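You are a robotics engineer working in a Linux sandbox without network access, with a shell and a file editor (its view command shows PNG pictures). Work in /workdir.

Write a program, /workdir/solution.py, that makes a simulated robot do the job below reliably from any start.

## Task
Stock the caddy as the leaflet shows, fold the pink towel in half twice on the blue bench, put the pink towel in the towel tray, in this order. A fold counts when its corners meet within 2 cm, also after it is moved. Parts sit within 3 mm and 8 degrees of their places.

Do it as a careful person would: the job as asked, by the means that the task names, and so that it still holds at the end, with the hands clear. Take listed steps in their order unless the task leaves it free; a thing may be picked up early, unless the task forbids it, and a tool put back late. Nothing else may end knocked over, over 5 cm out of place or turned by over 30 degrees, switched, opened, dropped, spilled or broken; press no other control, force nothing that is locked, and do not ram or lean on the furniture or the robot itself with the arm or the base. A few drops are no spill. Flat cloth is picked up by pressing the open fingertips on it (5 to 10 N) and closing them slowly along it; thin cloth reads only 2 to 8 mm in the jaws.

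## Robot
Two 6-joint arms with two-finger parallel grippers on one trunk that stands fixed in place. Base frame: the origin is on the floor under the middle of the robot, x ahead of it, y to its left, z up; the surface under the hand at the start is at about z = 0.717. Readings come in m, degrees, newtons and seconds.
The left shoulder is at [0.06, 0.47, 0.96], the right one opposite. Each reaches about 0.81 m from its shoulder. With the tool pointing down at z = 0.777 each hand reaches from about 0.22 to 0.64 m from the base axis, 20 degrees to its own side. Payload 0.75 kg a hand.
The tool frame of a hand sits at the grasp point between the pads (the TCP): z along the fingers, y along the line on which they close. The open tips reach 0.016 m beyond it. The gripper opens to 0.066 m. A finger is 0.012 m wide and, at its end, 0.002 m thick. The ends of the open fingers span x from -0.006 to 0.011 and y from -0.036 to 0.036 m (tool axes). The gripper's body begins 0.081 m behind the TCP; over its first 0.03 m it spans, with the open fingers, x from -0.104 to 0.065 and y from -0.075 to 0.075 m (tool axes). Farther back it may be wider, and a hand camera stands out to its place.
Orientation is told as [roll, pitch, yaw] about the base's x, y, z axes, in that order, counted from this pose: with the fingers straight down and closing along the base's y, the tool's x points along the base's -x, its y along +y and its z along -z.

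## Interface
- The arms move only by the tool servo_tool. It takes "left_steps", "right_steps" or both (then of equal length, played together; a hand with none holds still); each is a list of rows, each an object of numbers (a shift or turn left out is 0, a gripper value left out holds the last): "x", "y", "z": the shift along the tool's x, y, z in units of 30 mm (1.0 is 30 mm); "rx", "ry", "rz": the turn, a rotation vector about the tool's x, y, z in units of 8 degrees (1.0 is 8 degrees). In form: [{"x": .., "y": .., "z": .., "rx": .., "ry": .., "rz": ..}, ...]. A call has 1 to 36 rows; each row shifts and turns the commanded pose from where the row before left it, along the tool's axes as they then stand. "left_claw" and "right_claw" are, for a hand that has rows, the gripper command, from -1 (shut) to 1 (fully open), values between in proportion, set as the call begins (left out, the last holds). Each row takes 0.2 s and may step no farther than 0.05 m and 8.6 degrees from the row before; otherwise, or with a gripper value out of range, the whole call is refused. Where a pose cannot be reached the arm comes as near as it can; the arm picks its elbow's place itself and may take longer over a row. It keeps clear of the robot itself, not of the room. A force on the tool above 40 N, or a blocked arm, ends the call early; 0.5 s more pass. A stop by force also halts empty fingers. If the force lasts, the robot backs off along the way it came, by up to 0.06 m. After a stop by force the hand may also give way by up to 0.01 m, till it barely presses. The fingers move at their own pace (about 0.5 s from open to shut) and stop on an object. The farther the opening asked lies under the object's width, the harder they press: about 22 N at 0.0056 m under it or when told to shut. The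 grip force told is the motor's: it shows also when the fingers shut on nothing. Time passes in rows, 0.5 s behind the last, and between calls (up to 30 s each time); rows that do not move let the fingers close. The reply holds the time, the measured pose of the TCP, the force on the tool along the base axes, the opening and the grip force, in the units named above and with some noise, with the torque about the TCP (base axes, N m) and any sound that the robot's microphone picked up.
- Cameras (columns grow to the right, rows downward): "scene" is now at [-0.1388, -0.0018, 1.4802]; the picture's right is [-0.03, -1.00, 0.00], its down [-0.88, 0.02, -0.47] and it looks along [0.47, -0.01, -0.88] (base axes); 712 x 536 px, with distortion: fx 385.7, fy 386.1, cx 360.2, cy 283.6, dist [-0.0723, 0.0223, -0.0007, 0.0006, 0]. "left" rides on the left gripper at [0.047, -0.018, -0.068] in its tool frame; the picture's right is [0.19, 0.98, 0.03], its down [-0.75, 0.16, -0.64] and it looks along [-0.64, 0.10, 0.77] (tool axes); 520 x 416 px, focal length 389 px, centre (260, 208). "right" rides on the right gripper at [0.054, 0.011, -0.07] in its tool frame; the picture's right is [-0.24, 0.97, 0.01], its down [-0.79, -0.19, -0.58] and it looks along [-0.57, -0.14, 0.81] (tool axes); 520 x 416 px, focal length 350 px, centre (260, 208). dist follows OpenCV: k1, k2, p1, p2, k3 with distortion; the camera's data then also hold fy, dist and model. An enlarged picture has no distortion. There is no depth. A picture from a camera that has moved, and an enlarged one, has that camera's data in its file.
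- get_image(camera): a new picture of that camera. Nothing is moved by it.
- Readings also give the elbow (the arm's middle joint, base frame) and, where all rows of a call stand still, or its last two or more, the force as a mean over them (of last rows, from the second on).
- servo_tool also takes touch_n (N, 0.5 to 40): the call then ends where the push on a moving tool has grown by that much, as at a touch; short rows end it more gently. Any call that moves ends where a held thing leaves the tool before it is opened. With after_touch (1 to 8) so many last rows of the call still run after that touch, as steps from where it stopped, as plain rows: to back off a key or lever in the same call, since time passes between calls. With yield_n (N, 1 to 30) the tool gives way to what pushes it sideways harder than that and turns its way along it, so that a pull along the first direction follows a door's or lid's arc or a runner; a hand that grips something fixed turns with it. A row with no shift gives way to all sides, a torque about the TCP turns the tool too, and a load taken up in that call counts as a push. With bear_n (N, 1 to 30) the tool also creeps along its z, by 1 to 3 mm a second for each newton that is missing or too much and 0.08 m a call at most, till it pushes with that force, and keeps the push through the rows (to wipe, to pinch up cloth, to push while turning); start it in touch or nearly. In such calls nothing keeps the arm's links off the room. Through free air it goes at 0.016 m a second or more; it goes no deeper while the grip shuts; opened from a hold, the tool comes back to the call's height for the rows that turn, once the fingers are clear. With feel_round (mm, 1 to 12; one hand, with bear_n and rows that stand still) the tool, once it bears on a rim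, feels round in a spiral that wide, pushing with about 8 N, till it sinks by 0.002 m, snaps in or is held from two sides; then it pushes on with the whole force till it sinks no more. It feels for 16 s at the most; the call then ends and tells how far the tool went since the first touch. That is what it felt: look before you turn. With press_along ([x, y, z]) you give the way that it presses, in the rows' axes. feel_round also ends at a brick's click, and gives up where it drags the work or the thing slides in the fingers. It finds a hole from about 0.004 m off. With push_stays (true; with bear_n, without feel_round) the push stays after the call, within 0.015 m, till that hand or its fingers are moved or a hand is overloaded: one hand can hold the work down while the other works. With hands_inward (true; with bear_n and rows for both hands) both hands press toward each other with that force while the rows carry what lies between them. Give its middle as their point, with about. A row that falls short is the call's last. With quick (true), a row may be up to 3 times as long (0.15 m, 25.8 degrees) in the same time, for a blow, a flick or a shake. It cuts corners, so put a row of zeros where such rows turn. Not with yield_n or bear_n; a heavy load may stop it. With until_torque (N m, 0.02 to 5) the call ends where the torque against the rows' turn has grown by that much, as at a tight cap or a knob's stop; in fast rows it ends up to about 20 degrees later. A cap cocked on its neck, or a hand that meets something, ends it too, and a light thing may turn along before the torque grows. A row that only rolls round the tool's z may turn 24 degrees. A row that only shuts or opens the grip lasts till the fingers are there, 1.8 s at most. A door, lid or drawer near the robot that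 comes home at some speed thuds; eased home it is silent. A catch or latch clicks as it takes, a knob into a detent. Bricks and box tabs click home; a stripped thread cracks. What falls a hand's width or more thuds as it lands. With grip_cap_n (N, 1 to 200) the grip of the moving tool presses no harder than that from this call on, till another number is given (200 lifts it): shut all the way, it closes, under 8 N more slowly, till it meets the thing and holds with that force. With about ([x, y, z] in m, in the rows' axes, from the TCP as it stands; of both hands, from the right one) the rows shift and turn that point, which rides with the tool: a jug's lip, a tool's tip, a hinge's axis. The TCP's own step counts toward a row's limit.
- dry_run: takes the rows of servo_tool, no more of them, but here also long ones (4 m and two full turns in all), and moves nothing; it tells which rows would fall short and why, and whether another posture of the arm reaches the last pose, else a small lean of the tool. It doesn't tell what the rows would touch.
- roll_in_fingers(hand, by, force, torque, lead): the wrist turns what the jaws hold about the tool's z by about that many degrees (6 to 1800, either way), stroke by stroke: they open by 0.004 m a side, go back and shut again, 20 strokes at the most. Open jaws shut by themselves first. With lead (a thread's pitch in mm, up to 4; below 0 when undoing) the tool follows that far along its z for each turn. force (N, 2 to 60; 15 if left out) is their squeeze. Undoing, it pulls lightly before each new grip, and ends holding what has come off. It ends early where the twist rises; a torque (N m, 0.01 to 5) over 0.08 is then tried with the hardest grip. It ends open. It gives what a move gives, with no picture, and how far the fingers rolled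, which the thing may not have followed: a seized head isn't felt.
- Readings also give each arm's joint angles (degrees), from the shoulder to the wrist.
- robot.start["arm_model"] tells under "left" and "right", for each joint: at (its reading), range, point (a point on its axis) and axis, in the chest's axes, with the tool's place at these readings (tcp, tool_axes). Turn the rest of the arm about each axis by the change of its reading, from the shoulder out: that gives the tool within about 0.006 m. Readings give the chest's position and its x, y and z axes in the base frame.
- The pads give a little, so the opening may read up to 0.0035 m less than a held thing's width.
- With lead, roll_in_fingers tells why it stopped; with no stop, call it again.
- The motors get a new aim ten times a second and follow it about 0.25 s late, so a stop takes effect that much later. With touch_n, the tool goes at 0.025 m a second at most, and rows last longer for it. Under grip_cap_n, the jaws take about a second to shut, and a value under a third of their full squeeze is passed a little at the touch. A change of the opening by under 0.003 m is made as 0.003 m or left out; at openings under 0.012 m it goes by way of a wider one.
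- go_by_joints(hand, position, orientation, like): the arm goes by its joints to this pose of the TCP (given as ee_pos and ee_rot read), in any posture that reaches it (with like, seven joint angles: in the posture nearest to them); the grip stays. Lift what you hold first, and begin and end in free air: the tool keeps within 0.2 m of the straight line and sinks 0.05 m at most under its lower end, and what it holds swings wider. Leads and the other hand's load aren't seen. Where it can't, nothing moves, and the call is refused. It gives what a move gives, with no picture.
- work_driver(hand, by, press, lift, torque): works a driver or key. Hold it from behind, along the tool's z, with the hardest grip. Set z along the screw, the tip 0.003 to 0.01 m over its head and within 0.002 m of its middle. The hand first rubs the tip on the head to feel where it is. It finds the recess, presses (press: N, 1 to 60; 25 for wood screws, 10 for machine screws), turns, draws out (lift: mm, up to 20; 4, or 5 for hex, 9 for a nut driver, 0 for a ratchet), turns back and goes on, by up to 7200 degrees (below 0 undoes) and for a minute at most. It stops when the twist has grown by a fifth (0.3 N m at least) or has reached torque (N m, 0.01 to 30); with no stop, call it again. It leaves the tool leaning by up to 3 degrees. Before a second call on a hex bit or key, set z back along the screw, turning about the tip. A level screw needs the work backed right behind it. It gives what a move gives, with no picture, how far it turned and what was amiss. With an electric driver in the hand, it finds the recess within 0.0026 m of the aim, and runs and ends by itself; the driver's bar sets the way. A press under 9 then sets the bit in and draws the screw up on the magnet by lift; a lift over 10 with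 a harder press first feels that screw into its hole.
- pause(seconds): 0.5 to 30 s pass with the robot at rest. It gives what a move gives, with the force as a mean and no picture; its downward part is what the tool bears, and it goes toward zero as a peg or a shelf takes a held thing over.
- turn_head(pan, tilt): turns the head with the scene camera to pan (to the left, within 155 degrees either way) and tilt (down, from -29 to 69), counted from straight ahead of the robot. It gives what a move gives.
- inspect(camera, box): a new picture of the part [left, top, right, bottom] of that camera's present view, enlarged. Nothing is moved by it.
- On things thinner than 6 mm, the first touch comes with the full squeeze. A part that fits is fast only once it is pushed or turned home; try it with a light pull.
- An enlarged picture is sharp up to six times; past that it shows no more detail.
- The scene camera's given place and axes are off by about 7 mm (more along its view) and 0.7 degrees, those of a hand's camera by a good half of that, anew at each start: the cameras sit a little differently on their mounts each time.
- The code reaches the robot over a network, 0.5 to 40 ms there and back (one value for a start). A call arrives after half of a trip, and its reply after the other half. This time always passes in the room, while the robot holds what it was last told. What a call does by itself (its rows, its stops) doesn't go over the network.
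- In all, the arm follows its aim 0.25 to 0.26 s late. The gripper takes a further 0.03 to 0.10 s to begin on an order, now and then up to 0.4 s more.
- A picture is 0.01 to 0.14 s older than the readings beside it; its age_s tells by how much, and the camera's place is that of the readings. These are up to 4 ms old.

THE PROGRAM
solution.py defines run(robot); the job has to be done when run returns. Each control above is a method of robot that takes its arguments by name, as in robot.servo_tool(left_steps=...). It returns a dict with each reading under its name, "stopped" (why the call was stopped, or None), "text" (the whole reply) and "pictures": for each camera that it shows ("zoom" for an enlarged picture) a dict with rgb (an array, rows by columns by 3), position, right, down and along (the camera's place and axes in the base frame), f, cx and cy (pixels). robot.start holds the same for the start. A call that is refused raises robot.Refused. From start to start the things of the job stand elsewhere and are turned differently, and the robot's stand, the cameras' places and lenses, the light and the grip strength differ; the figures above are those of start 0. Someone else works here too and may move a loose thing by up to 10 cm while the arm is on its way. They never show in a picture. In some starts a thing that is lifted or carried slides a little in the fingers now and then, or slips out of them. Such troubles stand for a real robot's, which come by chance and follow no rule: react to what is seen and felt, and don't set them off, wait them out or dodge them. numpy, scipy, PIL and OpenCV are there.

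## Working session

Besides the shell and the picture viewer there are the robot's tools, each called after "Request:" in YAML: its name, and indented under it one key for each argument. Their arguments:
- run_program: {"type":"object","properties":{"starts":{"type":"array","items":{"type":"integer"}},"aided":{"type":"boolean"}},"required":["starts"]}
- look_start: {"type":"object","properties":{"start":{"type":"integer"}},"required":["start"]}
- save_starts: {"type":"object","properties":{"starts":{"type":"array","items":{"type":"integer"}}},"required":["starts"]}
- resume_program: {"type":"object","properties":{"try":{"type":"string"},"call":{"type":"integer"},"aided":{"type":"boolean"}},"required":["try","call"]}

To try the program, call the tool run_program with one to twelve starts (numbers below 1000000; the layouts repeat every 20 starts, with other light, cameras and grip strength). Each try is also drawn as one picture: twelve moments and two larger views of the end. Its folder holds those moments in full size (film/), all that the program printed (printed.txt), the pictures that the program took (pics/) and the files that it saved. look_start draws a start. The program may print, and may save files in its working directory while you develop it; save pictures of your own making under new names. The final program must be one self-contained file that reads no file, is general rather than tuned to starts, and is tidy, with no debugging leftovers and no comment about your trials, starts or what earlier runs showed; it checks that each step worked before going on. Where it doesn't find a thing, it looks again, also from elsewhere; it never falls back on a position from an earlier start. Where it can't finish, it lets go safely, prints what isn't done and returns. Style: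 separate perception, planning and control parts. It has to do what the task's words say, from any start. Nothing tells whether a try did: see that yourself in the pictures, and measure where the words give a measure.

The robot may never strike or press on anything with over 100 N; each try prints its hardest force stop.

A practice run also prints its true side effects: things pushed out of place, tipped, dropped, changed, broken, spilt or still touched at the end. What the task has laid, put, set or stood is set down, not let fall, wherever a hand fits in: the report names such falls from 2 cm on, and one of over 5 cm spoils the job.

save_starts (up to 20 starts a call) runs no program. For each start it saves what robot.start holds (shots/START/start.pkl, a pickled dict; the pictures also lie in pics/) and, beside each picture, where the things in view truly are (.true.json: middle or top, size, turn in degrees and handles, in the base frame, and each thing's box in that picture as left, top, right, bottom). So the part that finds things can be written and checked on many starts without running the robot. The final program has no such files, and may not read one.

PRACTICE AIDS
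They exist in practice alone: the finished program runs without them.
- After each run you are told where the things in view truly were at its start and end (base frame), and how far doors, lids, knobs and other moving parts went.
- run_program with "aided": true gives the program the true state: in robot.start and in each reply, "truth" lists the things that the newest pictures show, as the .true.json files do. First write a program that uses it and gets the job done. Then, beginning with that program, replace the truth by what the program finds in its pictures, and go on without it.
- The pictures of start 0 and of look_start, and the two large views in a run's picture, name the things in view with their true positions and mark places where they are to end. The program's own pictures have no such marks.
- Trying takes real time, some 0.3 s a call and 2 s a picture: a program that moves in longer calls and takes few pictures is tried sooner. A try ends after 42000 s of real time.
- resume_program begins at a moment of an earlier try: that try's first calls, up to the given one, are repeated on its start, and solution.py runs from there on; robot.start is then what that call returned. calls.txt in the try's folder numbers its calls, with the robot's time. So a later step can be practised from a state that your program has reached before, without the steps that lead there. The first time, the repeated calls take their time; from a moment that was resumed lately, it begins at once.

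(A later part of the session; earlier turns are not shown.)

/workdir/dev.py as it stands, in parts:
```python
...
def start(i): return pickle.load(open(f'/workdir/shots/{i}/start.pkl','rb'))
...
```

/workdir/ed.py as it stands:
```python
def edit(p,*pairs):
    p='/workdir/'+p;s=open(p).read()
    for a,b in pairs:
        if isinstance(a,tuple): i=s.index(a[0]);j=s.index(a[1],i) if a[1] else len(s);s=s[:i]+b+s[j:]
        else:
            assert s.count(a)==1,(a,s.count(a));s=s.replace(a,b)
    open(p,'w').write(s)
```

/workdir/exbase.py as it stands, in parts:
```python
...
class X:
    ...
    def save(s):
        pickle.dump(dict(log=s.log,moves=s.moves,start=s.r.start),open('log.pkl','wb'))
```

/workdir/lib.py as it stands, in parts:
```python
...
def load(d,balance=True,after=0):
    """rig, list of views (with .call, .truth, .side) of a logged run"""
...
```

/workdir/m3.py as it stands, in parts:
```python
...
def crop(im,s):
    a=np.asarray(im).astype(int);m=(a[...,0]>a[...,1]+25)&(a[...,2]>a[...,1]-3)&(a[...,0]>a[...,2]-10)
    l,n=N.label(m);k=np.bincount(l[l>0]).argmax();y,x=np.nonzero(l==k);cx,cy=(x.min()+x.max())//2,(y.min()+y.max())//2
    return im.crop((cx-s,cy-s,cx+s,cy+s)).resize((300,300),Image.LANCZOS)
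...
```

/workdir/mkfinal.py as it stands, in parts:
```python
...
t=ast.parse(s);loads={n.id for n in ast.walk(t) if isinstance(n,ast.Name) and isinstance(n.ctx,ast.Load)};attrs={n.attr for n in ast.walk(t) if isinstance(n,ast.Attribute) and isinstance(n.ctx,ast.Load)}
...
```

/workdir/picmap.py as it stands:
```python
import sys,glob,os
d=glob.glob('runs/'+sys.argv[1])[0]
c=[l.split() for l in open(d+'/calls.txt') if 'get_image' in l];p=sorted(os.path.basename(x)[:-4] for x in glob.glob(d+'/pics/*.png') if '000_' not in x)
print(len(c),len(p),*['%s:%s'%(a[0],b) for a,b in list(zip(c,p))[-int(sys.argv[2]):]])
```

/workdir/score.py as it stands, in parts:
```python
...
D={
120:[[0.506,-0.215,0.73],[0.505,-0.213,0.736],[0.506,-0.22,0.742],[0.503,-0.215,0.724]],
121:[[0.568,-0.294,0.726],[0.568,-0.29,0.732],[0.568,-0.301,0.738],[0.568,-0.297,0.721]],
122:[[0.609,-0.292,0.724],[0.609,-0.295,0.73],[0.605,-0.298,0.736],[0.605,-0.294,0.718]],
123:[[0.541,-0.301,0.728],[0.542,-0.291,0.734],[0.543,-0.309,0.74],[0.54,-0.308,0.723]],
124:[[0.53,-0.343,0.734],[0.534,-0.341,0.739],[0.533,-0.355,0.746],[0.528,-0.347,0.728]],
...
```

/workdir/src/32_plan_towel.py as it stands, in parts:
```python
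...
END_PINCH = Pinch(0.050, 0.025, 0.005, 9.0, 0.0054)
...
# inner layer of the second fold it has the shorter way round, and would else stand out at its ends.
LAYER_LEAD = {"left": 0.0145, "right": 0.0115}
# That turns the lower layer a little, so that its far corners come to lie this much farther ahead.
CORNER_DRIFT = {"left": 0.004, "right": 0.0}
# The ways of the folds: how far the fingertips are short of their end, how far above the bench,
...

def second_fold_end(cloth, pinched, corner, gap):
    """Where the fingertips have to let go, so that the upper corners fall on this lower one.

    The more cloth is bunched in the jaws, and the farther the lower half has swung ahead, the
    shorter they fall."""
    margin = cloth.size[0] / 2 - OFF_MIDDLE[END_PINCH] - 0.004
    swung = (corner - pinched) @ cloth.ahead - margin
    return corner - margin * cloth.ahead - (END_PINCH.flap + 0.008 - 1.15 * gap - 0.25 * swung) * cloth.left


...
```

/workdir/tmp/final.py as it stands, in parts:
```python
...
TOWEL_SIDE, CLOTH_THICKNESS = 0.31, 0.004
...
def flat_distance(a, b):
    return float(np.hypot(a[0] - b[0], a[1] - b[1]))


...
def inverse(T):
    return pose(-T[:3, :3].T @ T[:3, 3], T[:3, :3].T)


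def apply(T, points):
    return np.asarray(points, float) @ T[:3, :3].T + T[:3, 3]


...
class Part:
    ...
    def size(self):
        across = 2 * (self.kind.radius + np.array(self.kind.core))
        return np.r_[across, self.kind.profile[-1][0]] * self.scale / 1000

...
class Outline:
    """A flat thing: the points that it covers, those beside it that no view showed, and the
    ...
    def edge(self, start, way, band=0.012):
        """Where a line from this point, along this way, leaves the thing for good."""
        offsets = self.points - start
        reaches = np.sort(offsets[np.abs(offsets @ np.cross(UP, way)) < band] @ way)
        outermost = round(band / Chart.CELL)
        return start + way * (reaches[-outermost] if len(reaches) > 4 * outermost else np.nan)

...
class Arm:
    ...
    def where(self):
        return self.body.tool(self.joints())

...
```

```bash
cd /workdir && cat > /tmp/e.py <<'E'
from ed import edit
edit('src/32_plan_towel.py',
('"right": 0.0115}','"right": 0.011}'),
('CORNER_DRIFT = {"left": 0.004, "right": 0.0}','CORNER_DRIFT = {"left": 0.0035, "right": -0.0015}'),
('''def second_fold_end(cloth, pinched, corner, gap):
    """Where the fingertips have to let go, so that the upper corners fall on this lower one.
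''','''def overhang(strip):
    """How far the upper layer stands out over the lower one, told by the length of the strip's open side."""
    far = strip.middle + 0.34 * strip.size[0] * strip.ahead
    length = flat_distance(*(strip.edge(far, way, 0.008) for way in (strip.left, -strip.left)))
    return np.clip(length - TOWEL_SIDE, -0.005, 0.016)


def second_fold_end(cloth, pinched, corner, gap):
    """Where the fingertips have to let go, so that the upper corners fall on the two at this corner.
'''),
('''    return corner - margin * cloth.ahead - (END_PINCH.flap + 0.008 - 1.15 * gap - 0.25 * swung) * cloth.left
''','''    fall = END_PINCH.flap + 0.0045 - 1.15 * gap - 0.25 * swung
    return corner - margin * cloth.ahead - (fall + 0.7 * overhang(cloth)) * cloth.left
'''))
E
PYTHONPATH=. python3 /tmp/e.py; python3 - <<'E'
import lib;from lib import *
R=pickle.load(open('tmp/strip.pkl','rb'))
for d,r in R.items():
    if '074' in d:
        o=Outline(r['points'],np.zeros((0,3)));t=apply(inverse(o.frame),r['true']);print(round(overhang(o)*1e3),round((t[0,1]-t[3,1])*1e3),end=' | ')
E
python3 mkfinal.py
```

```text
-2 4 | 7 11 | 4 7 | 1 7 | 3 10 | 3 10 | 14 18 | 0 6 | 1 8 | 9 10 | 6 13 | 5 12 | unused ['__init__']
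undefined set()
2482 lines; long: []
```

Request:
run_program:
  starts: [130,131,132,133,134,135,136,137,138,139]

```text
start 130: the program ran to its end; ended at 588 s after 459 calls; force stops 0; side effects: none; picture: runs/087_start130/film.png
truly, at the start (base frame, m): mouthwash beaker middle [0.432, 0.282, 0.764], turned -89.0 degrees; polish tub middle [0.447, 0.37, 0.75], turned 130.0 degrees; brushing timer middle [0.362, 0.453, 0.763], turned 148.0 degrees; microbrush tube middle [0.357, 0.41, 0.76], turned -146.0 degrees; mixing pot middle [0.256, 0.431, 0.747], turned 135.0 degrees; mixing pot middle [0.288, 0.289, 0.747], turned 65.0 degrees; varnish bottle middle [0.322, 0.364, 0.758], turned 122.0 degrees; varnish bottle middle [0.281, 0.329, 0.758], turned -166.0 degrees; floss dispenser middle [0.391, 0.444, 0.751], turned -107.0 degrees; pink towel middle [0.462, 0.03, 0.724], its own corners [[0.304, 0.185, 0.724], [0.308, -0.117, 0.726], [0.611, -0.12, 0.724], [0.608, 0.183, 0.724]], 100% lying open; blue bench top [0.587, 0.027, 0.721], turned -89.0 degrees; towel tray top [0.587, -0.276, 0.725], turned -85.0 degrees; hygiene set-up board middle [0.435, 0.359, 0.725], turned -89.0 degrees; hygiene caddy middle [0.548, 0.362, 0.741], turned -89.0 degrees
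truly, at the end (base frame, m): mouthwash beaker middle [0.57, 0.436, 0.771], turned -58.0 degrees; polish tub middle [0.574, 0.376, 0.757], turned 131.0 degrees; brushing timer middle [0.576, 0.324, 0.77], turned 109.0 degrees; microbrush tube middle [0.577, 0.279, 0.768], turned 124.0 degrees; mixing pot middle [0.518, 0.278, 0.754], turned 56.0 degrees; mixing pot middle [0.518, 0.321, 0.754], turned 126.0 degrees; varnish bottle middle [0.514, 0.4, 0.766], turned 151.0 degrees; varnish bottle middle [0.515, 0.362, 0.766], turned 165.0 degrees; floss dispenser middle [0.511, 0.442, 0.759], turned -90.0 degrees; pink towel middle [0.593, -0.272, 0.738], its own corners [[0.668, -0.204, 0.734], [0.66, -0.197, 0.739], [0.676, -0.23, 0.741], [0.667, -0.208, 0.728]], 27% lying open; blue bench top [0.587, 0.027, 0.721], turned -89.0 degrees; towel tray top [0.587, -0.276, 0.725], turned -85.0 degrees; hygiene set-up board middle [0.435, 0.359, 0.725], turned -89.0 degrees; hygiene caddy middle [0.548, 0.362, 0.741], turned -89.0 degrees

start 131: the program ran to its end; ended at 586 s after 464 calls; force stops 0; side effects: none; picture: runs/087_start131/film.png
truly, at the start (base frame, m): mouthwash beaker middle [0.489, 0.267, 0.756], turned -99.0 degrees; polish tub middle [0.53, 0.44, 0.741], turned 136.0 degrees; brushing timer middle [0.468, 0.371, 0.755], turned -67.0 degrees; microbrush tube middle [0.477, 0.468, 0.752], turned 24.0 degrees; mixing pot middle [0.383, 0.471, 0.738], turned -112.0 degrees; mixing pot middle [0.363, 0.281, 0.738], turned -83.0 degrees; varnish bottle middle [0.423, 0.375, 0.75], turned -24.0 degrees; varnish bottle middle [0.424, 0.277, 0.75], turned -99.0 degrees; floss dispenser middle [0.375, 0.384, 0.743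], turned -85.0 degrees; pink towel middle [0.477, 0.018, 0.714], its own corners [[0.348, 0.198, 0.714], [0.3, -0.1, 0.716], [0.599, -0.154, 0.714], [0.647, 0.145, 0.714]], 100% lying open; blue bench top [0.599, -0.005, 0.712], turned -99.0 degrees; towel tray top [0.449, -0.337, 0.716], turned -100.0 degrees; hygiene set-up board middle [0.506, 0.348, 0.716], turned -99.0 degrees; hygiene caddy middle [0.61, 0.332, 0.732], turned -99.0 degrees; towel tray middle [0.449, -0.337, 0.722], turned -100.0 degrees
truly, at the end (base frame, m): mouthwash beaker middle [0.645, 0.405, 0.764], turned -78.0 degrees; polish tub middle [0.638, 0.341, 0.749], turned 142.0 degrees; brushing timer middle [0.632, 0.288, 0.763], turned -97.0 degrees; mixing pot middle [0.564, 0.25, 0.746], turned -62.0 degrees; varnish bottle middle [0.582, 0.377, 0.758], turned 54.0 degrees; varnish bottle middle [0.576, 0.338, 0.758], turned -20.0 degrees; floss dispenser middle [0.585, 0.421, 0.751], turned -99.0 degrees; pink towel middle [0.45, -0.33, 0.729], its own corners [[0.529, -0.271, 0.724], [0.53, -0.272, 0.73], [0.532, -0.281, 0.737], [0.531, -0.273, 0.718]], 25% lying open; blue bench top [0.599, -0.005, 0.712], turned -99.0 degrees; towel tray middle [0.449, -0.337, 0.722], turned -100.0 degrees; hygiene set-up board middle [0.506, 0.348, 0.716], turned -99.0 degrees

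start 132: the program ran to its end; ended at 550 s after 429 calls; force stops 0; side effects: none; picture: runs/087_start132/film.png
truly, at the start (base frame, m): mouthwash beaker middle [0.45, 0.199, 0.756], turned -89.0 degrees; polish tub middle [0.441, 0.383, 0.74], turned 134.0 degrees; brushing timer middle [0.407, 0.274, 0.755], turned 62.0 degrees; microbrush tube middle [0.35, 0.375, 0.752], turned -81.0 degrees; mixing pot middle [0.335, 0.212, 0.737], turned -79.0 degrees; varnish bottle middle [0.349, 0.298, 0.75], turned -125.0 degrees; varnish bottle middle [0.383, 0.198, 0.75], turned -89.0 degrees; floss dispenser middle [0.459, 0.295, 0.742], turned -85.0 degrees; pink towel middle [0.482, -0.05, 0.713], its own corners [[0.323, 0.104, 0.713], [0.329, -0.198, 0.714], [0.632, -0.199, 0.713], [0.627, 0.104, 0.713]], 100% lying open; blue bench top [0.607, -0.052, 0.71], turned -89.0 degrees; towel tray top [0.501, -0.331, 0.714], turned -90.0 degrees; hygiene set-up board middle [0.453, 0.279, 0.714], turned -89.0 degrees; hygiene caddy middle [0.559, 0.282, 0.731], turned -89.0 degrees
truly, at the end (base frame, m): mouthwash beaker middle [0.583, 0.366, 0.765], turned -58.0 degrees; polish tub middle [0.588, 0.298, 0.749], turned 124.0 degrees; brushing timer middle [0.592, 0.24, 0.764], turned 53.0 degrees; microbrush tube middle [0.593, 0.189, 0.761], turned -121.0 degrees; mixing pot middle [0.526, 0.187, 0.746], turned -36.0 degrees; mixing pot middle [0.525, 0.236, 0.746], turned 1.0 degrees; varnish bottle middle [0.521, 0.282, 0.759], turned -175.0 degrees; varnish bottle middle [0.521, 0.325, 0.759], turned 12.0 degrees; floss dispenser middle [0.516, 0.372, 0.751], turned -89.0 degrees; pink towel middle [0.507, -0.325, 0.727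], its own corners [[0.581, -0.26, 0.723], [0.58, -0.258, 0.728], [0.573, -0.272, 0.735], [0.572, -0.26, 0.717]], 25% lying open; blue bench top [0.607, -0.052, 0.71], turned -89.0 degrees; towel tray middle [0.501, -0.331, 0.721], turned -90.0 degrees; hygiene set-up board middle [0.453, 0.279, 0.714], turned -89.0 degrees

start 133: the program ran to its end; ended at 563 s after 444 calls; force stops 0; side effects: none; picture: runs/087_start133/film.png
truly, at the start (base frame, m): mouthwash beaker middle [0.448, 0.167, 0.77], turned -85.0 degrees; polish tub middle [0.419, 0.34, 0.754], turned 130.0 degrees; brushing timer middle [0.338, 0.342, 0.769], turned -54.0 degrees; microbrush tube middle [0.355, 0.302, 0.766], turned -30.0 degrees; mixing pot middle [0.294, 0.336, 0.751], turned -23.0 degrees; mixing pot middle [0.306, 0.175, 0.751], turned -157.0 degrees; varnish bottle middle [0.356, 0.257, 0.764], turned -39.0 degrees; varnish bottle middle [0.425, 0.247, 0.764], turned -85.0 degrees; floss dispenser middle [0.317, 0.215, 0.756], turned 147.0 degrees; pink towel middle [0.496, -0.073, 0.726], its own corners [[0.327, 0.07, 0.726], [0.352, -0.231, 0.728], [0.655, -0.212, 0.726], [0.63, 0.09, 0.726]], 100% lying open; blue bench top [0.62, -0.067, 0.723], turned -85.0 degrees; towel tray top [0.488, -0.42, 0.727], turned -86.0 degrees; hygiene set-up board middle [0.445, 0.253, 0.728], turned -85.0 degrees; hygiene caddy middle [0.552, 0.263, 0.745], turned -85.0 degrees
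truly, at the end (base frame, m): mouthwash beaker middle [0.571, 0.347, 0.779], turned -58.0 degrees; polish tub middle [0.58, 0.281, 0.763], turned 125.0 degrees; brushing timer middle [0.588, 0.224, 0.778], turned -57.0 degrees; microbrush tube middle [0.592, 0.174, 0.774], turned -144.0 degrees; mixing pot middle [0.526, 0.167, 0.76], turned -66.0 degrees; mixing pot middle [0.521, 0.216, 0.76], turned -49.0 degrees; varnish bottle middle [0.516, 0.261, 0.772], turned -84.0 degrees; varnish bottle middle [0.512, 0.303, 0.772], turned 21.0 degrees; floss dispenser middle [0.504, 0.349, 0.765], turned -86.0 degrees; pink towel middle [0.491, -0.419, 0.74], its own corners [[0.561, -0.344, 0.735], [0.561, -0.342, 0.741], [0.563, -0.356, 0.748], [0.561, -0.355, 0.73]], 27% lying open; blue bench top [0.62, -0.067, 0.723], turned -85.0 degrees; towel tray top [0.488, -0.42, 0.727], turned -86.0 degrees; towel tray middle [0.488, -0.42, 0.734], turned -86.0 degrees; hygiene set-up board middle [0.445, 0.253, 0.728], turned -85.0 degrees

start 134: the program ran to its end; ended at 578 s after 441 calls; force stops 0; side effects: none; picture: runs/087_start134/film.png
truly, at the start (base frame, m): mouthwash beaker middle [0.45, 0.255, 0.766], turned -83.0 degrees; polish tub middle [0.443, 0.421, 0.75], turned -3.0 degrees; brushing timer middle [0.421, 0.363, 0.765], turned 175.0 degrees; microbrush tube middle [0.369, 0.43, 0.762], turned 104.0 degrees; mixing pot middle [0.297, 0.424, 0.747], turned 100.0 degrees; mixing pot middle [0.335, 0.224, 0.747], turned 64.0 degrees; varnish bottle middle [0.344, 0.329, 0.76], turned 165.0 degrees; varnish bottle middle [0.377, 0.246, 0.76], turned -83.0 degrees; floss dispenser middle [0.288, 0.287, 0.752], turned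 54.0 degrees; pink towel middle [0.505, 0.011, 0.722], its own corners [[0.332, 0.15, 0.722], [0.366, -0.151, 0.723], [0.668, -0.123, 0.722], [0.635, 0.177, 0.722]], 100% lying open; blue bench top [0.629, 0.02, 0.719], turned -83.0 degrees; towel tray top [0.567, -0.314, 0.723], turned -80.0 degrees; hygiene set-up board middle [0.446, 0.336, 0.723], turned -83.0 degrees; hygiene caddy middle [0.561, 0.35, 0.74], turned -83.0 degrees; towel tray middle [0.567, -0.314, 0.728], turned -80.0 degrees
truly, at the end (base frame, m): mouthwash beaker middle [0.576, 0.436, 0.775], turned -58.0 degrees; polish tub middle [0.589, 0.368, 0.759], turned -97.0 degrees; brushing timer middle [0.597, 0.31, 0.774], turned 160.0 degrees; microbrush tube middle [0.603, 0.259, 0.77], turned 89.0 degrees; mixing pot middle [0.537, 0.25, 0.755], turned 25.0 degrees; mixing pot middle [0.531, 0.3, 0.755], turned 159.0 degrees; varnish bottle middle [0.517, 0.389, 0.768], turned -70.0 degrees; varnish bottle middle [0.523, 0.345, 0.768], turned -159.0 degrees; floss dispenser middle [0.509, 0.436, 0.761], turned 96.0 degrees; pink towel middle [0.568, -0.317, 0.735], its own corners [[0.629, -0.241, 0.731], [0.624, -0.24, 0.737], [0.627, -0.248, 0.743], [0.625, -0.243, 0.725]], 26% lying open; blue bench top [0.629, 0.02, 0.719], turned -83.0 degrees; towel tray top [0.567, -0.314, 0.723], turned -80.0 degrees; hygiene set-up board middle [0.446, 0.336, 0.723], turned -83.0 degrees; hygiene caddy middle [0.561, 0.349, 0.74], turned -83.0 degrees; towel tray middle [0.567, -0.314, 0.728], turned -80.0 degrees

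start 135: the program ran to its end; ended at 563 s after 448 calls; force stops 0; side effects: none; picture: runs/087_start135/film.png
truly, at the start (base frame, m): mouthwash beaker middle [0.478, 0.239, 0.766], turned -93.0 degrees; polish tub middle [0.447, 0.402, 0.752], turned 108.0 degrees; brushing timer middle [0.502, 0.309, 0.765], turned -172.0 degrees; microbrush tube middle [0.514, 0.362, 0.762], turned -27.0 degrees; mixing pot middle [0.367, 0.376, 0.749], turned 179.0 degrees; mixing pot middle [0.341, 0.258, 0.749], turned -159.0 degrees; varnish bottle middle [0.407, 0.331, 0.76], turned -87.0 degrees; varnish bottle middle [0.343, 0.442, 0.76], turned -34.0 degrees; floss dispenser middle [0.341, 0.346, 0.753], turned -48.0 degrees; pink towel middle [0.491, -0.01, 0.726], its own corners [[0.344, 0.156, 0.726], [0.326, -0.145, 0.727], [0.629, -0.17, 0.726], [0.647, 0.132, 0.726]], 100% lying open; blue bench top [0.615, -0.021, 0.723], turned -93.0 degrees; towel tray top [0.498, -0.347, 0.727], turned -84.0 degrees; hygiene set-up board middle [0.487, 0.321, 0.727], turned -93.0 degrees; hygiene caddy middle [0.593, 0.315, 0.743], turned -93.0 degrees
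truly, at the end (base frame, m): mouthwash beaker middle [0.619, 0.39, 0.774], turned -66.0 degrees; polish tub middle [0.62, 0.327, 0.759], turned 104.0 degrees; brushing timer middle [0.618, 0.275, 0.773], turned 164.0 degrees; microbrush tube middle [0.617, 0.23, 0.77], turned -1.0 degrees; mixing pot middle [0.559, 0.276, 0.756], turned -94.0 degrees; mixing pot middle [0.556, 0.231, 0.756], turned -64.0 degrees; varnish bottle middle [0.561, 0.356, 0.768], turned -1.0 degrees; varnish bottle middle [0.559, 0.318, 0.768], turned -117.0 degrees; floss dispenser middle [0.56, 0.399, 0.761], turned -94.0 degrees; pink towel middle [0.498, -0.339, 0.741], its own corners [[0.563, -0.254, 0.736], [0.566, -0.264, 0.743], [0.557, -0.283, 0.752], [0.558, -0.259, 0.73]], 27% lying open; blue bench top [0.615, -0.021, 0.723], turned -93.0 degrees; towel tray middle [0.498, -0.347, 0.734], turned -84.0 degrees; hygiene set-up board middle [0.487, 0.321, 0.727], turned -93.0 degrees

start 136: the program ran to its end; ended at 600 s after 449 calls; force stops 0; side effects: none; picture: runs/087_start136/film.png
truly, at the start (base frame, m): mouthwash beaker middle [0.447, 0.243, 0.767], turned -92.0 degrees; polish tub middle [0.456, 0.429, 0.751], turned -87.0 degrees; brushing timer middle [0.401, 0.336, 0.765], turned 27.0 degrees; microbrush tube middle [0.4, 0.417, 0.762], turned -144.0 degrees; mixing pot middle [0.308, 0.429, 0.748], turned 29.0 degrees; mixing pot middle [0.318, 0.263, 0.748], turned -139.0 degrees; varnish bottle middle [0.354, 0.423, 0.76], turned -133.0 degrees; varnish bottle middle [0.356, 0.37, 0.76], turned 160.0 degrees; floss dispenser middle [0.303, 0.337, 0.753], turned 98.0 degrees; pink towel middle [0.463, -0.003, 0.725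], its own corners [[0.314, 0.162, 0.725], [0.299, -0.14, 0.726], [0.602, -0.161, 0.725], [0.617, 0.141, 0.725]], 100% lying open; blue bench top [0.587, -0.013, 0.722], turned -92.0 degrees; towel tray top [0.434, -0.321, 0.726], turned -132.0 degrees; hygiene set-up board middle [0.456, 0.328, 0.726], turned -92.0 degrees; hygiene caddy middle [0.575, 0.323, 0.742], turned -92.0 degrees; towel tray middle [0.434, -0.321, 0.732], turned -132.0 degrees
truly, at the end (base frame, m): mouthwash beaker middle [0.603, 0.402, 0.775], turned -63.0 degrees; polish tub middle [0.604, 0.336, 0.759], turned -98.0 degrees; brushing timer middle [0.604, 0.28, 0.774], turned 15.0 degrees; microbrush tube middle [0.602, 0.232, 0.771], turned -156.0 degrees; mixing pot middle [0.537, 0.234, 0.756], turned -53.0 degrees; mixing pot middle [0.54, 0.28, 0.756], turned -41.0 degrees; varnish bottle middle [0.539, 0.325, 0.769], turned 146.0 degrees; varnish bottle middle [0.542, 0.366, 0.769], turned -172.0 degrees; floss dispenser middle [0.54, 0.412, 0.761], turned 87.0 degrees; pink towel middle [0.437, -0.31, 0.739], its own corners [[0.443, -0.208, 0.734], [0.451, -0.209, 0.74], [0.461, -0.22, 0.746], [0.449, -0.215, 0.729]], 28% lying open; blue bench top [0.587, -0.013, 0.722], turned -92.0 degrees; towel tray top [0.434, -0.321, 0.726], turned -132.0 degrees; towel tray middle [0.434, -0.321, 0.732], turned -132.0 degrees; hygiene set-up board middle [0.456, 0.328, 0.726], turned -92.0 degrees; hygiene caddy middle [0.575, 0.323, 0.742], turned -92.0 degrees

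start 137: the program ran to its end; ended at 557 s after 437 calls; force stops 0; side effects: none; picture: runs/087_start137/film.png
truly, at the start (base frame, m): mouthwash beaker middle [0.453, 0.275, 0.764], turned -91.0 degrees; polish tub middle [0.444, 0.45, 0.749], turned -71.0 degrees; brushing timer middle [0.454, 0.393, 0.763], turned -136.0 degrees; microbrush tube middle [0.331, 0.305, 0.76], turned 155.0 degrees; mixing pot middle [0.299, 0.429, 0.746], turned 151.0 degrees; mixing pot middle [0.314, 0.346, 0.746], turned -38.0 degrees; varnish bottle middle [0.382, 0.392, 0.758], turned 13.0 degrees; varnish bottle middle [0.435, 0.355, 0.758], turned 16.0 degrees; floss dispenser middle [0.318, 0.395, 0.751], turned 21.0 degrees; pink towel middle [0.474, 0.028, 0.723], its own corners [[0.322, 0.189, 0.723], [0.315, -0.113, 0.725], [0.618, -0.126, 0.723], [0.625, 0.176, 0.723]], 100% lying open; blue bench top [0.599, 0.021, 0.72], turned -91.0 degrees; towel tray top [0.511, -0.298, 0.724], turned -105.0 degrees; hygiene set-up board middle [0.459, 0.359, 0.724], turned -91.0 degrees; hygiene caddy middle [0.564, 0.357, 0.74], turned -91.0 degrees; towel tray middle [0.511, -0.298, 0.73], turned -105.0 degrees
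truly, at the end (base frame, m): mouthwash beaker middle [0.589, 0.435, 0.772], turned -60.0 degrees; polish tub middle [0.591, 0.37, 0.757], turned -32.0 degrees; brushing timer middle [0.593, 0.316, 0.771], turned -176.0 degrees; microbrush tube middle [0.592, 0.27, 0.768], turned -120.0 degrees; mixing pot middle [0.53, 0.27, 0.754], turned -139.0 degrees; mixing pot middle [0.531, 0.316, 0.754], turned 1.0 degrees; varnish bottle middle [0.529, 0.358, 0.766], turned -67.0 degrees; varnish bottle middle [0.531, 0.398, 0.766], turned 105.0 degrees; floss dispenser middle [0.528, 0.442, 0.759], turned 89.0 degrees; pink towel middle [0.511, -0.296, 0.736], its own corners [[0.601, -0.252, 0.733], [0.593, -0.245, 0.739], [0.592, -0.256, 0.745], [0.6, -0.254, 0.727]], 26% lying open; blue bench top [0.599, 0.021, 0.72], turned -91.0 degrees; towel tray top [0.511, -0.298, 0.724], turned -105.0 degrees; hygiene set-up board middle [0.459, 0.359, 0.724], turned -91.0 degrees; hygiene caddy middle [0.564, 0.357, 0.74], turned -91.0 degrees; towel tray middle [0.511, -0.298, 0.73], turned -105.0 degrees

start 138: the program ran to its end; ended at 563 s after 447 calls; force stops 0; side effects: none; picture: runs/087_start138/film.png
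truly, at the start (base frame, m): mouthwash beaker middle [0.498, 0.259, 0.757], turned -96.0 degrees; polish tub middle [0.508, 0.4, 0.743], turned 95.0 degrees; brushing timer middle [0.521, 0.332, 0.756], turned 154.0 degrees; microbrush tube middle [0.403, 0.347, 0.754], turned 105.0 degrees; mixing pot middle [0.38, 0.434, 0.74], turned 142.0 degrees; mixing pot middle [0.34, 0.307, 0.74], turned 101.0 degrees; varnish bottle middle [0.456, 0.41, 0.752], turned 54.0 degrees; varnish bottle middle [0.423, 0.268, 0.752], turned -96.0 degrees; floss dispenser middle [0.345, 0.367, 0.745], turned 125.0 degrees; pink towel middle [0.496, 0.004, 0.718], its own corners [[0.359, 0.179, 0.718], [0.323, -0.122, 0.719], [0.624, -0.163, 0.718], [0.66, 0.137, 0.718]], 100% lying open; blue bench top [0.619, -0.014, 0.715], turned -96.0 degrees; towel tray top [0.465, -0.328, 0.72], turned -84.0 degrees; hygiene set-up board middle [0.511, 0.335, 0.719], turned -96.0 degrees; hygiene caddy middle [0.628, 0.322, 0.735], turned -96.0 degrees
truly, at the end (base frame, m): mouthwash beaker middle [0.659, 0.393, 0.765], turned -71.0 degrees; polish tub middle [0.655, 0.332, 0.751], turned 98.0 degrees; brushing timer middle [0.652, 0.281, 0.764], turned 137.0 degrees; microbrush tube middle [0.647, 0.236, 0.761], turned 88.0 degrees; mixing pot middle [0.592, 0.286, 0.748], turned -145.0 degrees; mixing pot middle [0.588, 0.242, 0.748], turned 154.0 degrees; varnish bottle middle [0.6, 0.364, 0.759], turned 127.0 degrees; varnish bottle middle [0.596, 0.326, 0.759], turned -13.0 degrees; floss dispenser middle [0.601, 0.406, 0.753], turned 84.0 degrees; pink towel middle [0.466, -0.331, 0.733], its own corners [[0.528, -0.247, 0.728], [0.52, -0.25, 0.734], [0.532, -0.262, 0.742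], [0.528, -0.254, 0.722]], 26% lying open; blue bench top [0.619, -0.014, 0.715], turned -96.0 degrees; towel tray top [0.465, -0.328, 0.72], turned -84.0 degrees; towel tray middle [0.465, -0.328, 0.726], turned -84.0 degrees; hygiene set-up board middle [0.511, 0.335, 0.719], turned -96.0 degrees

start 139: the program ran to its end; ended at 614 s after 482 calls; force stops 0; side effects: none; picture: runs/087_start139/film.png
truly, at the start (base frame, m): mouthwash beaker middle [0.44, 0.272, 0.769], turned -86.0 degrees; polish tub middle [0.357, 0.426, 0.755], turned -86.0 degrees; brushing timer middle [0.423, 0.332, 0.768], turned -26.0 degrees; microbrush tube middle [0.427, 0.421, 0.766], turned -171.0 degrees; mixing pot middle [0.295, 0.433, 0.753], turned -43.0 degrees; mixing pot middle [0.28, 0.392, 0.753], turned 55.0 degrees; varnish bottle middle [0.369, 0.384, 0.764], turned -30.0 degrees; varnish bottle middle [0.368, 0.267, 0.764], turned -86.0 degrees; floss dispenser middle [0.295, 0.326, 0.757], turned 138.0 degrees; pink towel middle [0.483, 0.021, 0.732], its own corners [[0.317, 0.167, 0.731], [0.347, -0.134, 0.737], [0.638, -0.121, 0.731], [0.62, 0.181, 0.731]], 100% lying open; blue bench top [0.607, 0.025, 0.728], turned -86.0 degrees; towel tray top [0.454, -0.232, 0.732], turned -107.0 degrees; hygiene set-up board middle [0.439, 0.349, 0.732], turned -86.0 degrees; hygiene caddy middle [0.553, 0.357, 0.747], turned -86.0 degrees; towel tray middle [0.454, -0.232, 0.738], turned -107.0 degrees
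truly, at the end (base frame, m): mouthwash beaker middle [0.57, 0.431, 0.777], turned -62.0 degrees; microbrush tube middle [0.585, 0.277, 0.773], turned -178.0 degrees; pink towel middle [0.457, -0.258, 0.744], its own corners [[0.514, -0.174, 0.739], [0.519, -0.177, 0.746], [0.521, -0.189, 0.753], [0.518, -0.184, 0.735]], 27% lying open; blue bench top [0.607, 0.025, 0.728], turned -86.0 degrees; towel tray top [0.456, -0.262, 0.732], turned -88.0 degrees; hygiene set-up board middle [0.439, 0.349, 0.732], turned -86.0 degrees; hygiene caddy middle [0.553, 0.357, 0.747], turned -86.0 degrees; towel tray middle [0.456, -0.262, 0.738], turned -88.0 degrees
```

```bash
cd /workdir && cp solution.py tmp/final_087.py && cat >> score_more.py <<'E'
D.update({
130:[[0.668,-0.204,0.734],[0.66,-0.197,0.739],[0.676,-0.23,0.741],[0.667,-0.208,0.728]],
131:[[0.529,-0.271,0.724],[0.53,-0.272,0.73],[0.532,-0.281,0.737],[0.531,-0.273,0.718]],
132:[[0.581,-0.26,0.723],[0.58,-0.258,0.728],[0.573,-0.272,0.735],[0.572,-0.26,0.717]],
133:[[0.561,-0.344,0.735],[0.561,-0.342,0.741],[0.563,-0.356,0.748],[0.561,-0.355,0.73]],
134:[[0.629,-0.241,0.731],[0.624,-0.24,0.737],[0.627,-0.248,0.743],[0.625,-0.243,0.725]],
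135:[[0.563,-0.254,0.736],[0.566,-0.264,0.743],[0.557,-0.283,0.752],[0.558,-0.259,0.73]],
136:[[0.443,-0.208,0.734],[0.451,-0.209,0.74],[0.461,-0.22,0.746],[0.449,-0.215,0.729]],
137:[[0.601,-0.252,0.733],[0.593,-0.245,0.739],[0.592,-0.256,0.745],[0.6,-0.254,0.727]],
138:[[0.528,-0.247,0.728],[0.52,-0.25,0.734],[0.532,-0.262,0.742],[0.528,-0.254,0.722]],
139:[[0.514,-0.174,0.739],[0.519,-0.177,0.746],[0.521,-0.189,0.753],[0.518,-0.184,0.735]],
})
E
python3 score.py 130; cat runs/087*/printed.txt; for s in 130 135 136; do python3 picmap.py 087_start$s 15; done
```

```text
130 from above 36.7  in space 36.7 01:12 02:28 03: 7 12:37 13:17 23:27
131 from above 10.4  in space 20.6 01: 6 02:17 03: 7 12:12 13:12 23:21
132 from above 15.7  in space 21.7 01: 5 02:19 03:11 12:17 13:14 23:22
133 from above 14.1  in space 18.1 01: 6 02:18 03:12 12:16 13:17 23:18
134 from above 8.5  in space 18.8 01: 8 02:14 03: 7 12:10 13:12 23:19
135 from above 29.6  in space 33.7 01:13 02:34 03: 9 12:23 13:16 23:33
136 from above 21.6  in space 24.7 01:10 02:25 03:10 12:16 13:13 23:21
137 from above 11.4  in space 19.8 01:12 02:16 03: 6 12:13 13:17 23:20
138 from above 17.0  in space 21.9 01:10 02:21 03: 9 12:19 13:15 23:22
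139 from above 16.6  in space 21.7 01: 9 02:22 03:11 12:14 13:13 23:19
153 153 378:418_left 379:419_right 393:435_left 394:436_right 402:444_right 404:447_right 406:449_right 419:463_left 430:474_right 432:476_right 434:478_right 436:481_right 438:483_right 456:502_right 458:504_right
148 148 367:406_right 380:420_left 381:421_right 389:430_right 391:432_right 393:434_right 395:437_right 408:450_left 419:462_right 421:464_right 423:466_right 425:468_right 427:471_right 445:490_right 447:492_right
149 149 369:408_right 381:421_left 382:422_right 390:431_right 392:433_right 394:435_right 407:449_left 418:461_right 420:463_right 422:465_right 424:467_right 426:469_right 428:471_right 446:490_right 448:492_right
```

```bash
cd /workdir && cat > m6.py <<'E'
# crops round the towel: python3 m6.py RUN:start:pic,pic ...
import sys,glob,numpy as np
from PIL import Image,ImageDraw
from scipy import ndimage
rows=[]
for a in sys.argv[1:]:
    r,s,ps=a.split(':');row=[]
    for p in ps.split(','):
        im=Image.open(glob.glob(f'runs/{r}_start{s}/pics/{p}_*.png')[0]).convert('RGB');x=np.array(im).astype(int)
        m=(x[...,0]>x[...,1]+25)&(x[...,2]>x[...,1]+5);l,n=ndimage.label(m);m=l==1+np.argmax(np.bincount(l.ravel())[1:]);yy,xx=np.nonzero(m)
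        c=np.array([xx.min()+xx.max(),yy.min()+yy.max()])/2;h=max(np.ptp(xx),np.ptp(yy))/2+8
        g=x.sum(-1);k=np.clip(1+1.5*(g/np.median(g[m])-1),.2,2);x=np.where(m[...,None],x*k[...,None]*.9,x).clip(0,255)
        im=Image.fromarray(np.uint8(x)).crop((*(c-h),*(c+h))).resize((310,310),Image.BICUBIC);ImageDraw.Draw(im).text((3,3),s+' '+p,fill=(255,255,0));row.append(im)
    rows.append(row)
W=Image.new('RGB',(310*max(map(len,rows)),310*len(rows)))
for j,row in enumerate(rows):
    for i,im in enumerate(row): W.paste(im,(310*i,310*j))
W.save('/tmp/m.png')
E
python3 m6.py 087:130:447,463,474,476,504 087:135:432,450,462,464,492 087:136:433,449,461,463,492
```

```text
(no output)
```

View /tmp/m.png

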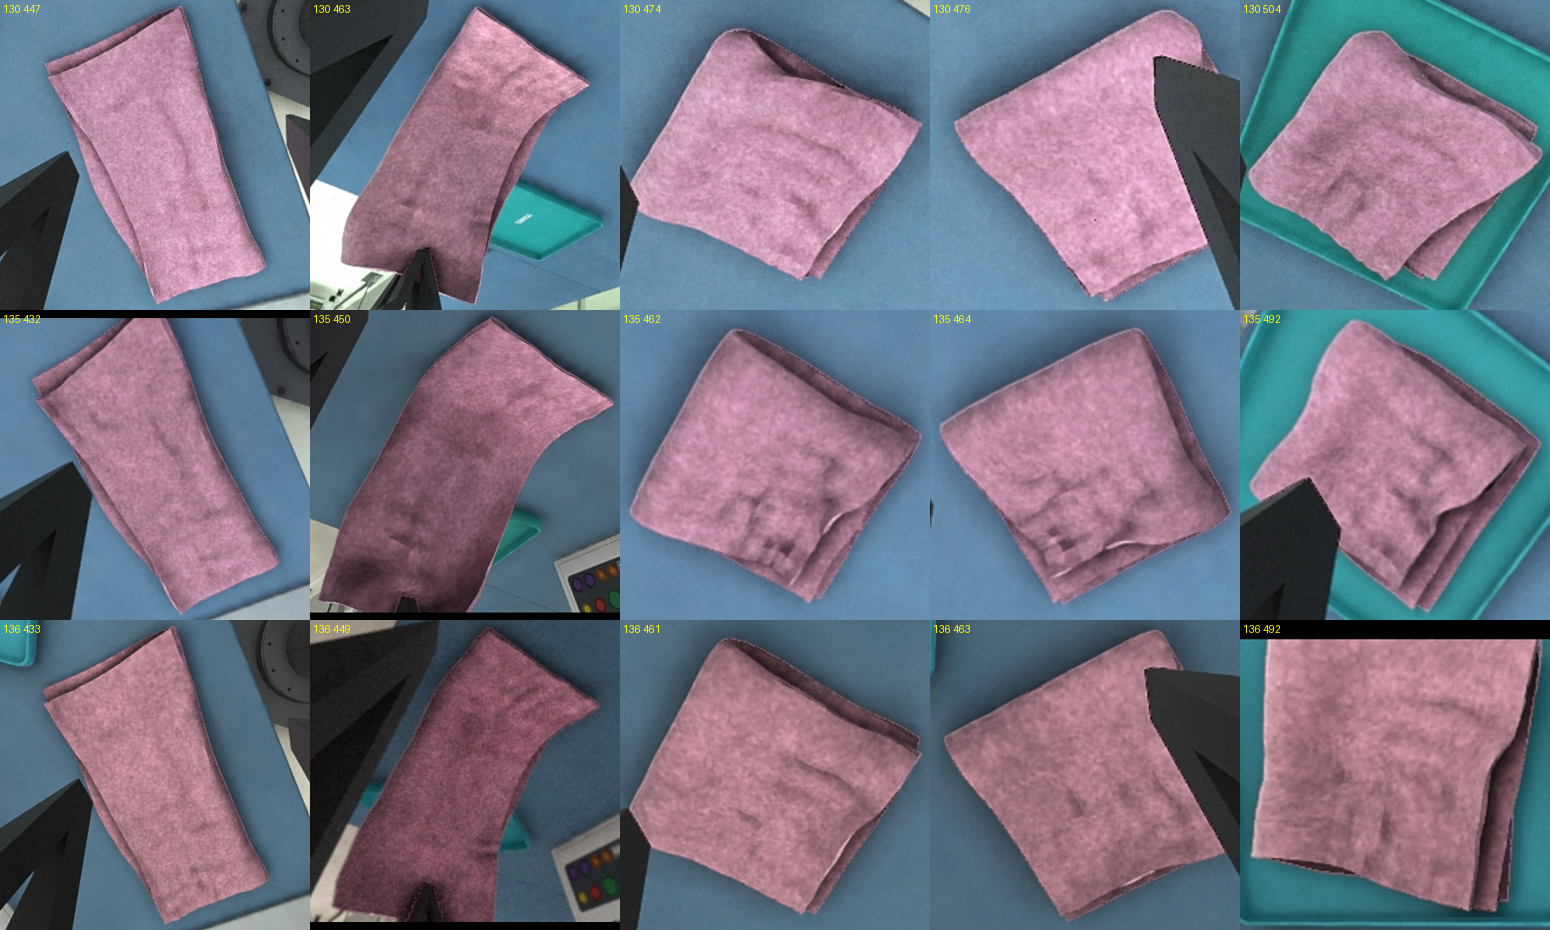

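```bash
cd /workdir; cat ex20.py; for r in 069 070 071 072 073; do ls -d runs/${r}_*; grep -v "survey\|wall" runs/${r}_*/out.txt | cut -c1-210 | head -14; done; grep -n "range\|limits" src/10_geometry.py | head; python3 -c "
import pickle;s=pickle.load(open('shots/0/start.pkl','rb'));m=s['arm_model']['right'];print([ (j['range']) for j in (m['joints'] if 'joints' in m else [])], m.keys())"
```

```text
def smooth(F,inset=.062,side=.025,force=4.,height=.017,roll=.07,film=False,lead=1.3):
    arm,cloth=F.right,F.cloth
    corner=at_height(tc()[3],F.bench)
    hand=tilted(tips_at(corner-inset*cloth.left-side*cloth.ahead+UP*height,cloth.yaw),roll*cloth.ahead)
    sweep=FULL_OPENING/2*cloth.left
    hand=shifted(reaching(arm.body,shifted(hand,sweep),level=True),-sweep)
    for h,speed in((.05,.12),(.022,.06),(.014,.03)): arm.move(shifted(hand,UP*h),speed=speed,opening=.013)
    f0=arm.read('force')[2]
    F.rig.move({arm:[hand]},.03,rest=2,pushes={arm:force})
    st=lambda:(arm.read('force')[2],mm((apply(arm.where(),TIP)-apply(hand,TIP))@cloth.frame[:3,:3]),gap4(cloth.ahead)[3],mm((tc()[3]-c0)@cloth.frame[:3,:2]))
    c0=tc()[3];note('down',f0,*st())
    pressing=arm.command
    for w in(.026,.039,.052,.066):
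        F.rig.play({arm:[shifted(pressing,lead*(w-.013)/2*cloth.left)]},w)
    note(*st())
    if film: F.left.look()
    arm.move(shifted(arm.where(),UP*.02),shifted(hand,sweep+UP*.08),speed=.05)
    note('SMOOTH',gap4(cloth.ahead))
    if film: F.left.look()
def run(robot):
    F=resumed(robot);F.left.move(parking_pose(F.left.body));F.find_cloth(4);note('BEFORE',gap4(F.cloth.ahead))
    F.look_at(F.left,F.cloth.middle,.3,-100,15,0)
    smooth(F,inset=.09,side=.025,film=True)
    smooth(F,inset=.06,side=.018,film=True)
runs/069_start1030
[5 212s] BEFORE ('x', [5, -2, -5], 'y', [-1, -9, -23], 'xy', 25, '3d', 30)
[7 216s] corner [1, -5, 0]
[11 224s] down 1.6 [-0.1, 1.0, 2.0] [-4, 0, -3] 13 ('x', [5, -2, -5], 'y', [-1, -9, -23], 'xy', 25) [0, 0]
[13 224s] [-3.8, -4.6, 4.3] [-3, 0, -6] 26 ('x', [4, -3, -5], 'y', [-1, -10, -24], 'xy', 25) [1, 1]
[14 225s] [-2.3, -4.1, 3.9] [-1, 5, -5] 39 ('x', [5, -2, -5], 'y', [-1, -9, -18], 'xy', 20) [2, 4]
[15 226s] [-2.5, -4.5, 4.8] [1, 11, -5] 52 ('x', [4, -3, -5], 'y', [-1, -10, -19], 'xy', 21) [3, 9]
[16 228s] [-2.8, -5.0, 3.4] [1, 17, -5] 66 ('x', [5, -2, -6], 'y', [0, -9, -16], 'xy', 20) [3, 13]
[18 230s] SMOOTH ('x', [5, -1, -4], 'y', [-1, -9, -16], 'xy', 18, '3d', 25)
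[19 230s] corner [-1, -20, 0]
[23 235s] down 1.7 [0.3, 0.2, 4.2] [-4, -1, -5] 13 ('x', [5, -2, -5], 'y', [-1, -10, -16], 'xy', 19) [0, 0]
[24 236s] [-3.1, -3.3, 5.9] [-3, 1, -6] 26 ('x', [5, -2, -4], 'y', [-1, -10, -17], 'xy', 19) [0, 1]
[25 236s] [-2.9, -4.7, 5.8] [-1, 6, -6] 39 ('x', [5, -2, -4], 'y', [-1, -10, -18], 'xy', 20) [1, 5]
[26 238s] [-2.9, -5.6, 6.0] [1, 11, -6] 51 ('x', [5, -2, -4], 'y', [0, -9, -17], 'xy', 20) [2, 7]
[27 238s] [-2.6, -5.5, 6.5] [2, 18, -6] 66 ('x', [5, -3, -5], 'y', [1, -8, -12], 'xy', 17) [2, 10]
runs/070_start1030
[5 212s] BEFORE ('x', [5, -2, -5], 'y', [-1, -9, -23], 'xy', 25, '3d', 30)
[11 224s] down 1.4 2.2 [-2, -1, -3] [-1, -9, -23] [0, 0]
[15 229s] 3.8 [2, 25, -4] [-1, -10, -20] [1, 11]
[17 231s] SMOOTH ('x', [5, -1, -4], 'y', [-1, -9, -19], 'xy', 21, '3d', 27)
[22 237s] down 1.8 3.7 [-2, -2, -3] [-1, -10, -21] [0, 0]
[26 239s] 4.9 [5, 27, -2] [-1, -10, -18] [5, 6]
[28 241s] !! None {'right hand out of reach, approached as far as the arm can': 'row 4 (row 4: the arm would meet the other arm; short by 0.008 m and 0.0 degrees)'}
[28 241s] SMOOTH ('x', [5, -1, -4], 'y', [0, -10, -17], 'xy', 20, '3d', 25)
runs/071_start1027
[5 223s] BEFORE ('x', [2, -8, -10], 'y', [-3, -7, -25], 'xy', 27, '3d', 32)
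[11 236s] down 0.6 4.1 [-4, -1, -4] [-3, -7, -26] [0, 0]
[15 239s] 5.5 [4, 25, -3] [-3, -8, -24] [8, 3]
[17 242s] !! None {'right hand out of reach, approached as far as the arm can': 'row 10 (row 10: the arm would meet the other arm; short by 0.009 m and 0.0 degrees)'}
[17 242s] SMOOTH ('x', [2, -6, -9], 'y', [-3, -8, -24], 'xy', 26, '3d', 31)
[19 243s] !! None {'right hand out of reach, approached as far as the arm can': 'row 1 (row 1: the arm would meet the other arm; short by 0.007 m and 6.0 degrees)'}
[20 244s] !! None {'right hand out of reach, approached as far as the arm can': 'row 1 (row 1: the arm would meet the other arm; short by 0.005 m and 4.0 degrees)'}
[22 249s] down 1.3 2 [-10, -1, 0] [-2, -7, -25] [0, 0]
[26 253s] 4.4 [-7, 28, -2] [-2, -8, -25] [0, 12]
[28 255s] !! None {'right hand out of reach, approached as far as the arm can': 'row 7 (row 7: the arm would meet the other arm; short by 0.008 m and 0.0 degrees)'}
[28 255s] SMOOTH ('x', [3, -4, -5], 'y', [-2, -8, -25], 'xy', 25, '3d', 31)
runs/072_start1012
[5 216s] BEFORE ('x', [-4, -1, -7], 'y', [9, 0, -41], 'xy', 50, '3d', 51)
[11 228s] down 1.1 3.9 [0, 1, -2] [8, -1, -43] [0, 0]
[15 232s] 2.8 [5, 31, 0] [8, -1, -33] [1, 11]
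[17 235s] SMOOTH ('x', [-5, 3, 1], 'y', [8, 0, -33], 'xy', 42, '3d', 43)
[22 240s] down 1.3 5.1 [-2, -1, -2] [9, -2, -35] [0, 0]
[26 244s] 6.4 [-1, 27, -3] [10, 1, -34] [2, 1]
[28 246s] !! None {'right hand out of reach, approached as far as the arm can': 'row 7 (row 7: the arm would meet the other arm; short by 0.004 m and 0.0 degrees)'}
[28 246s] SMOOTH ('x', [-4, 4, 0], 'y', [10, 1, -33], 'xy', 43, '3d', 45)
runs/073_start1024
[5 211s] BEFORE ('x', [2, -1, 3], 'y', [4, 15, -1], 'xy', 16, '3d', 21)
[11 224s] down 0.8 2.1 [-3, -3, -4] [4, 14, -4] [0, 0]
[15 228s] 3.5 [2, 28, -3] [4, 13, -5] [5, 5]
[17 230s] SMOOTH ('x', [3, 0, 7], 'y', [4, 14, -4], 'xy', 19, '3d', 21)
[22 235s] down -0.1 2.9 [-2, -2, -4] [4, 13, -6] [0, 0]
[26 239s] 3.9 [-2, 28, -5] [5, 14, -3] [-3, 15]
[28 242s] SMOOTH ('x', [3, 0, 7], 'y', [4, 14, -4], 'xy', 19, '3d', 21)
94:    a = np.arange(count) * 2 * np.pi / count
106:        self.limits = np.radians(model["range"])[self.used]
129:        for _ in range(60):
161:        """Whether these joint angles lie within their ranges and give this pose."""
162:        inside = np.minimum(joints - self.chain.limits[:, 0], self.chain.limits[:, 1] - joints)
[] dict_keys(['at', 'range', 'point', 'axis', 'slides', 'tcp', 'tool_axes'])
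```

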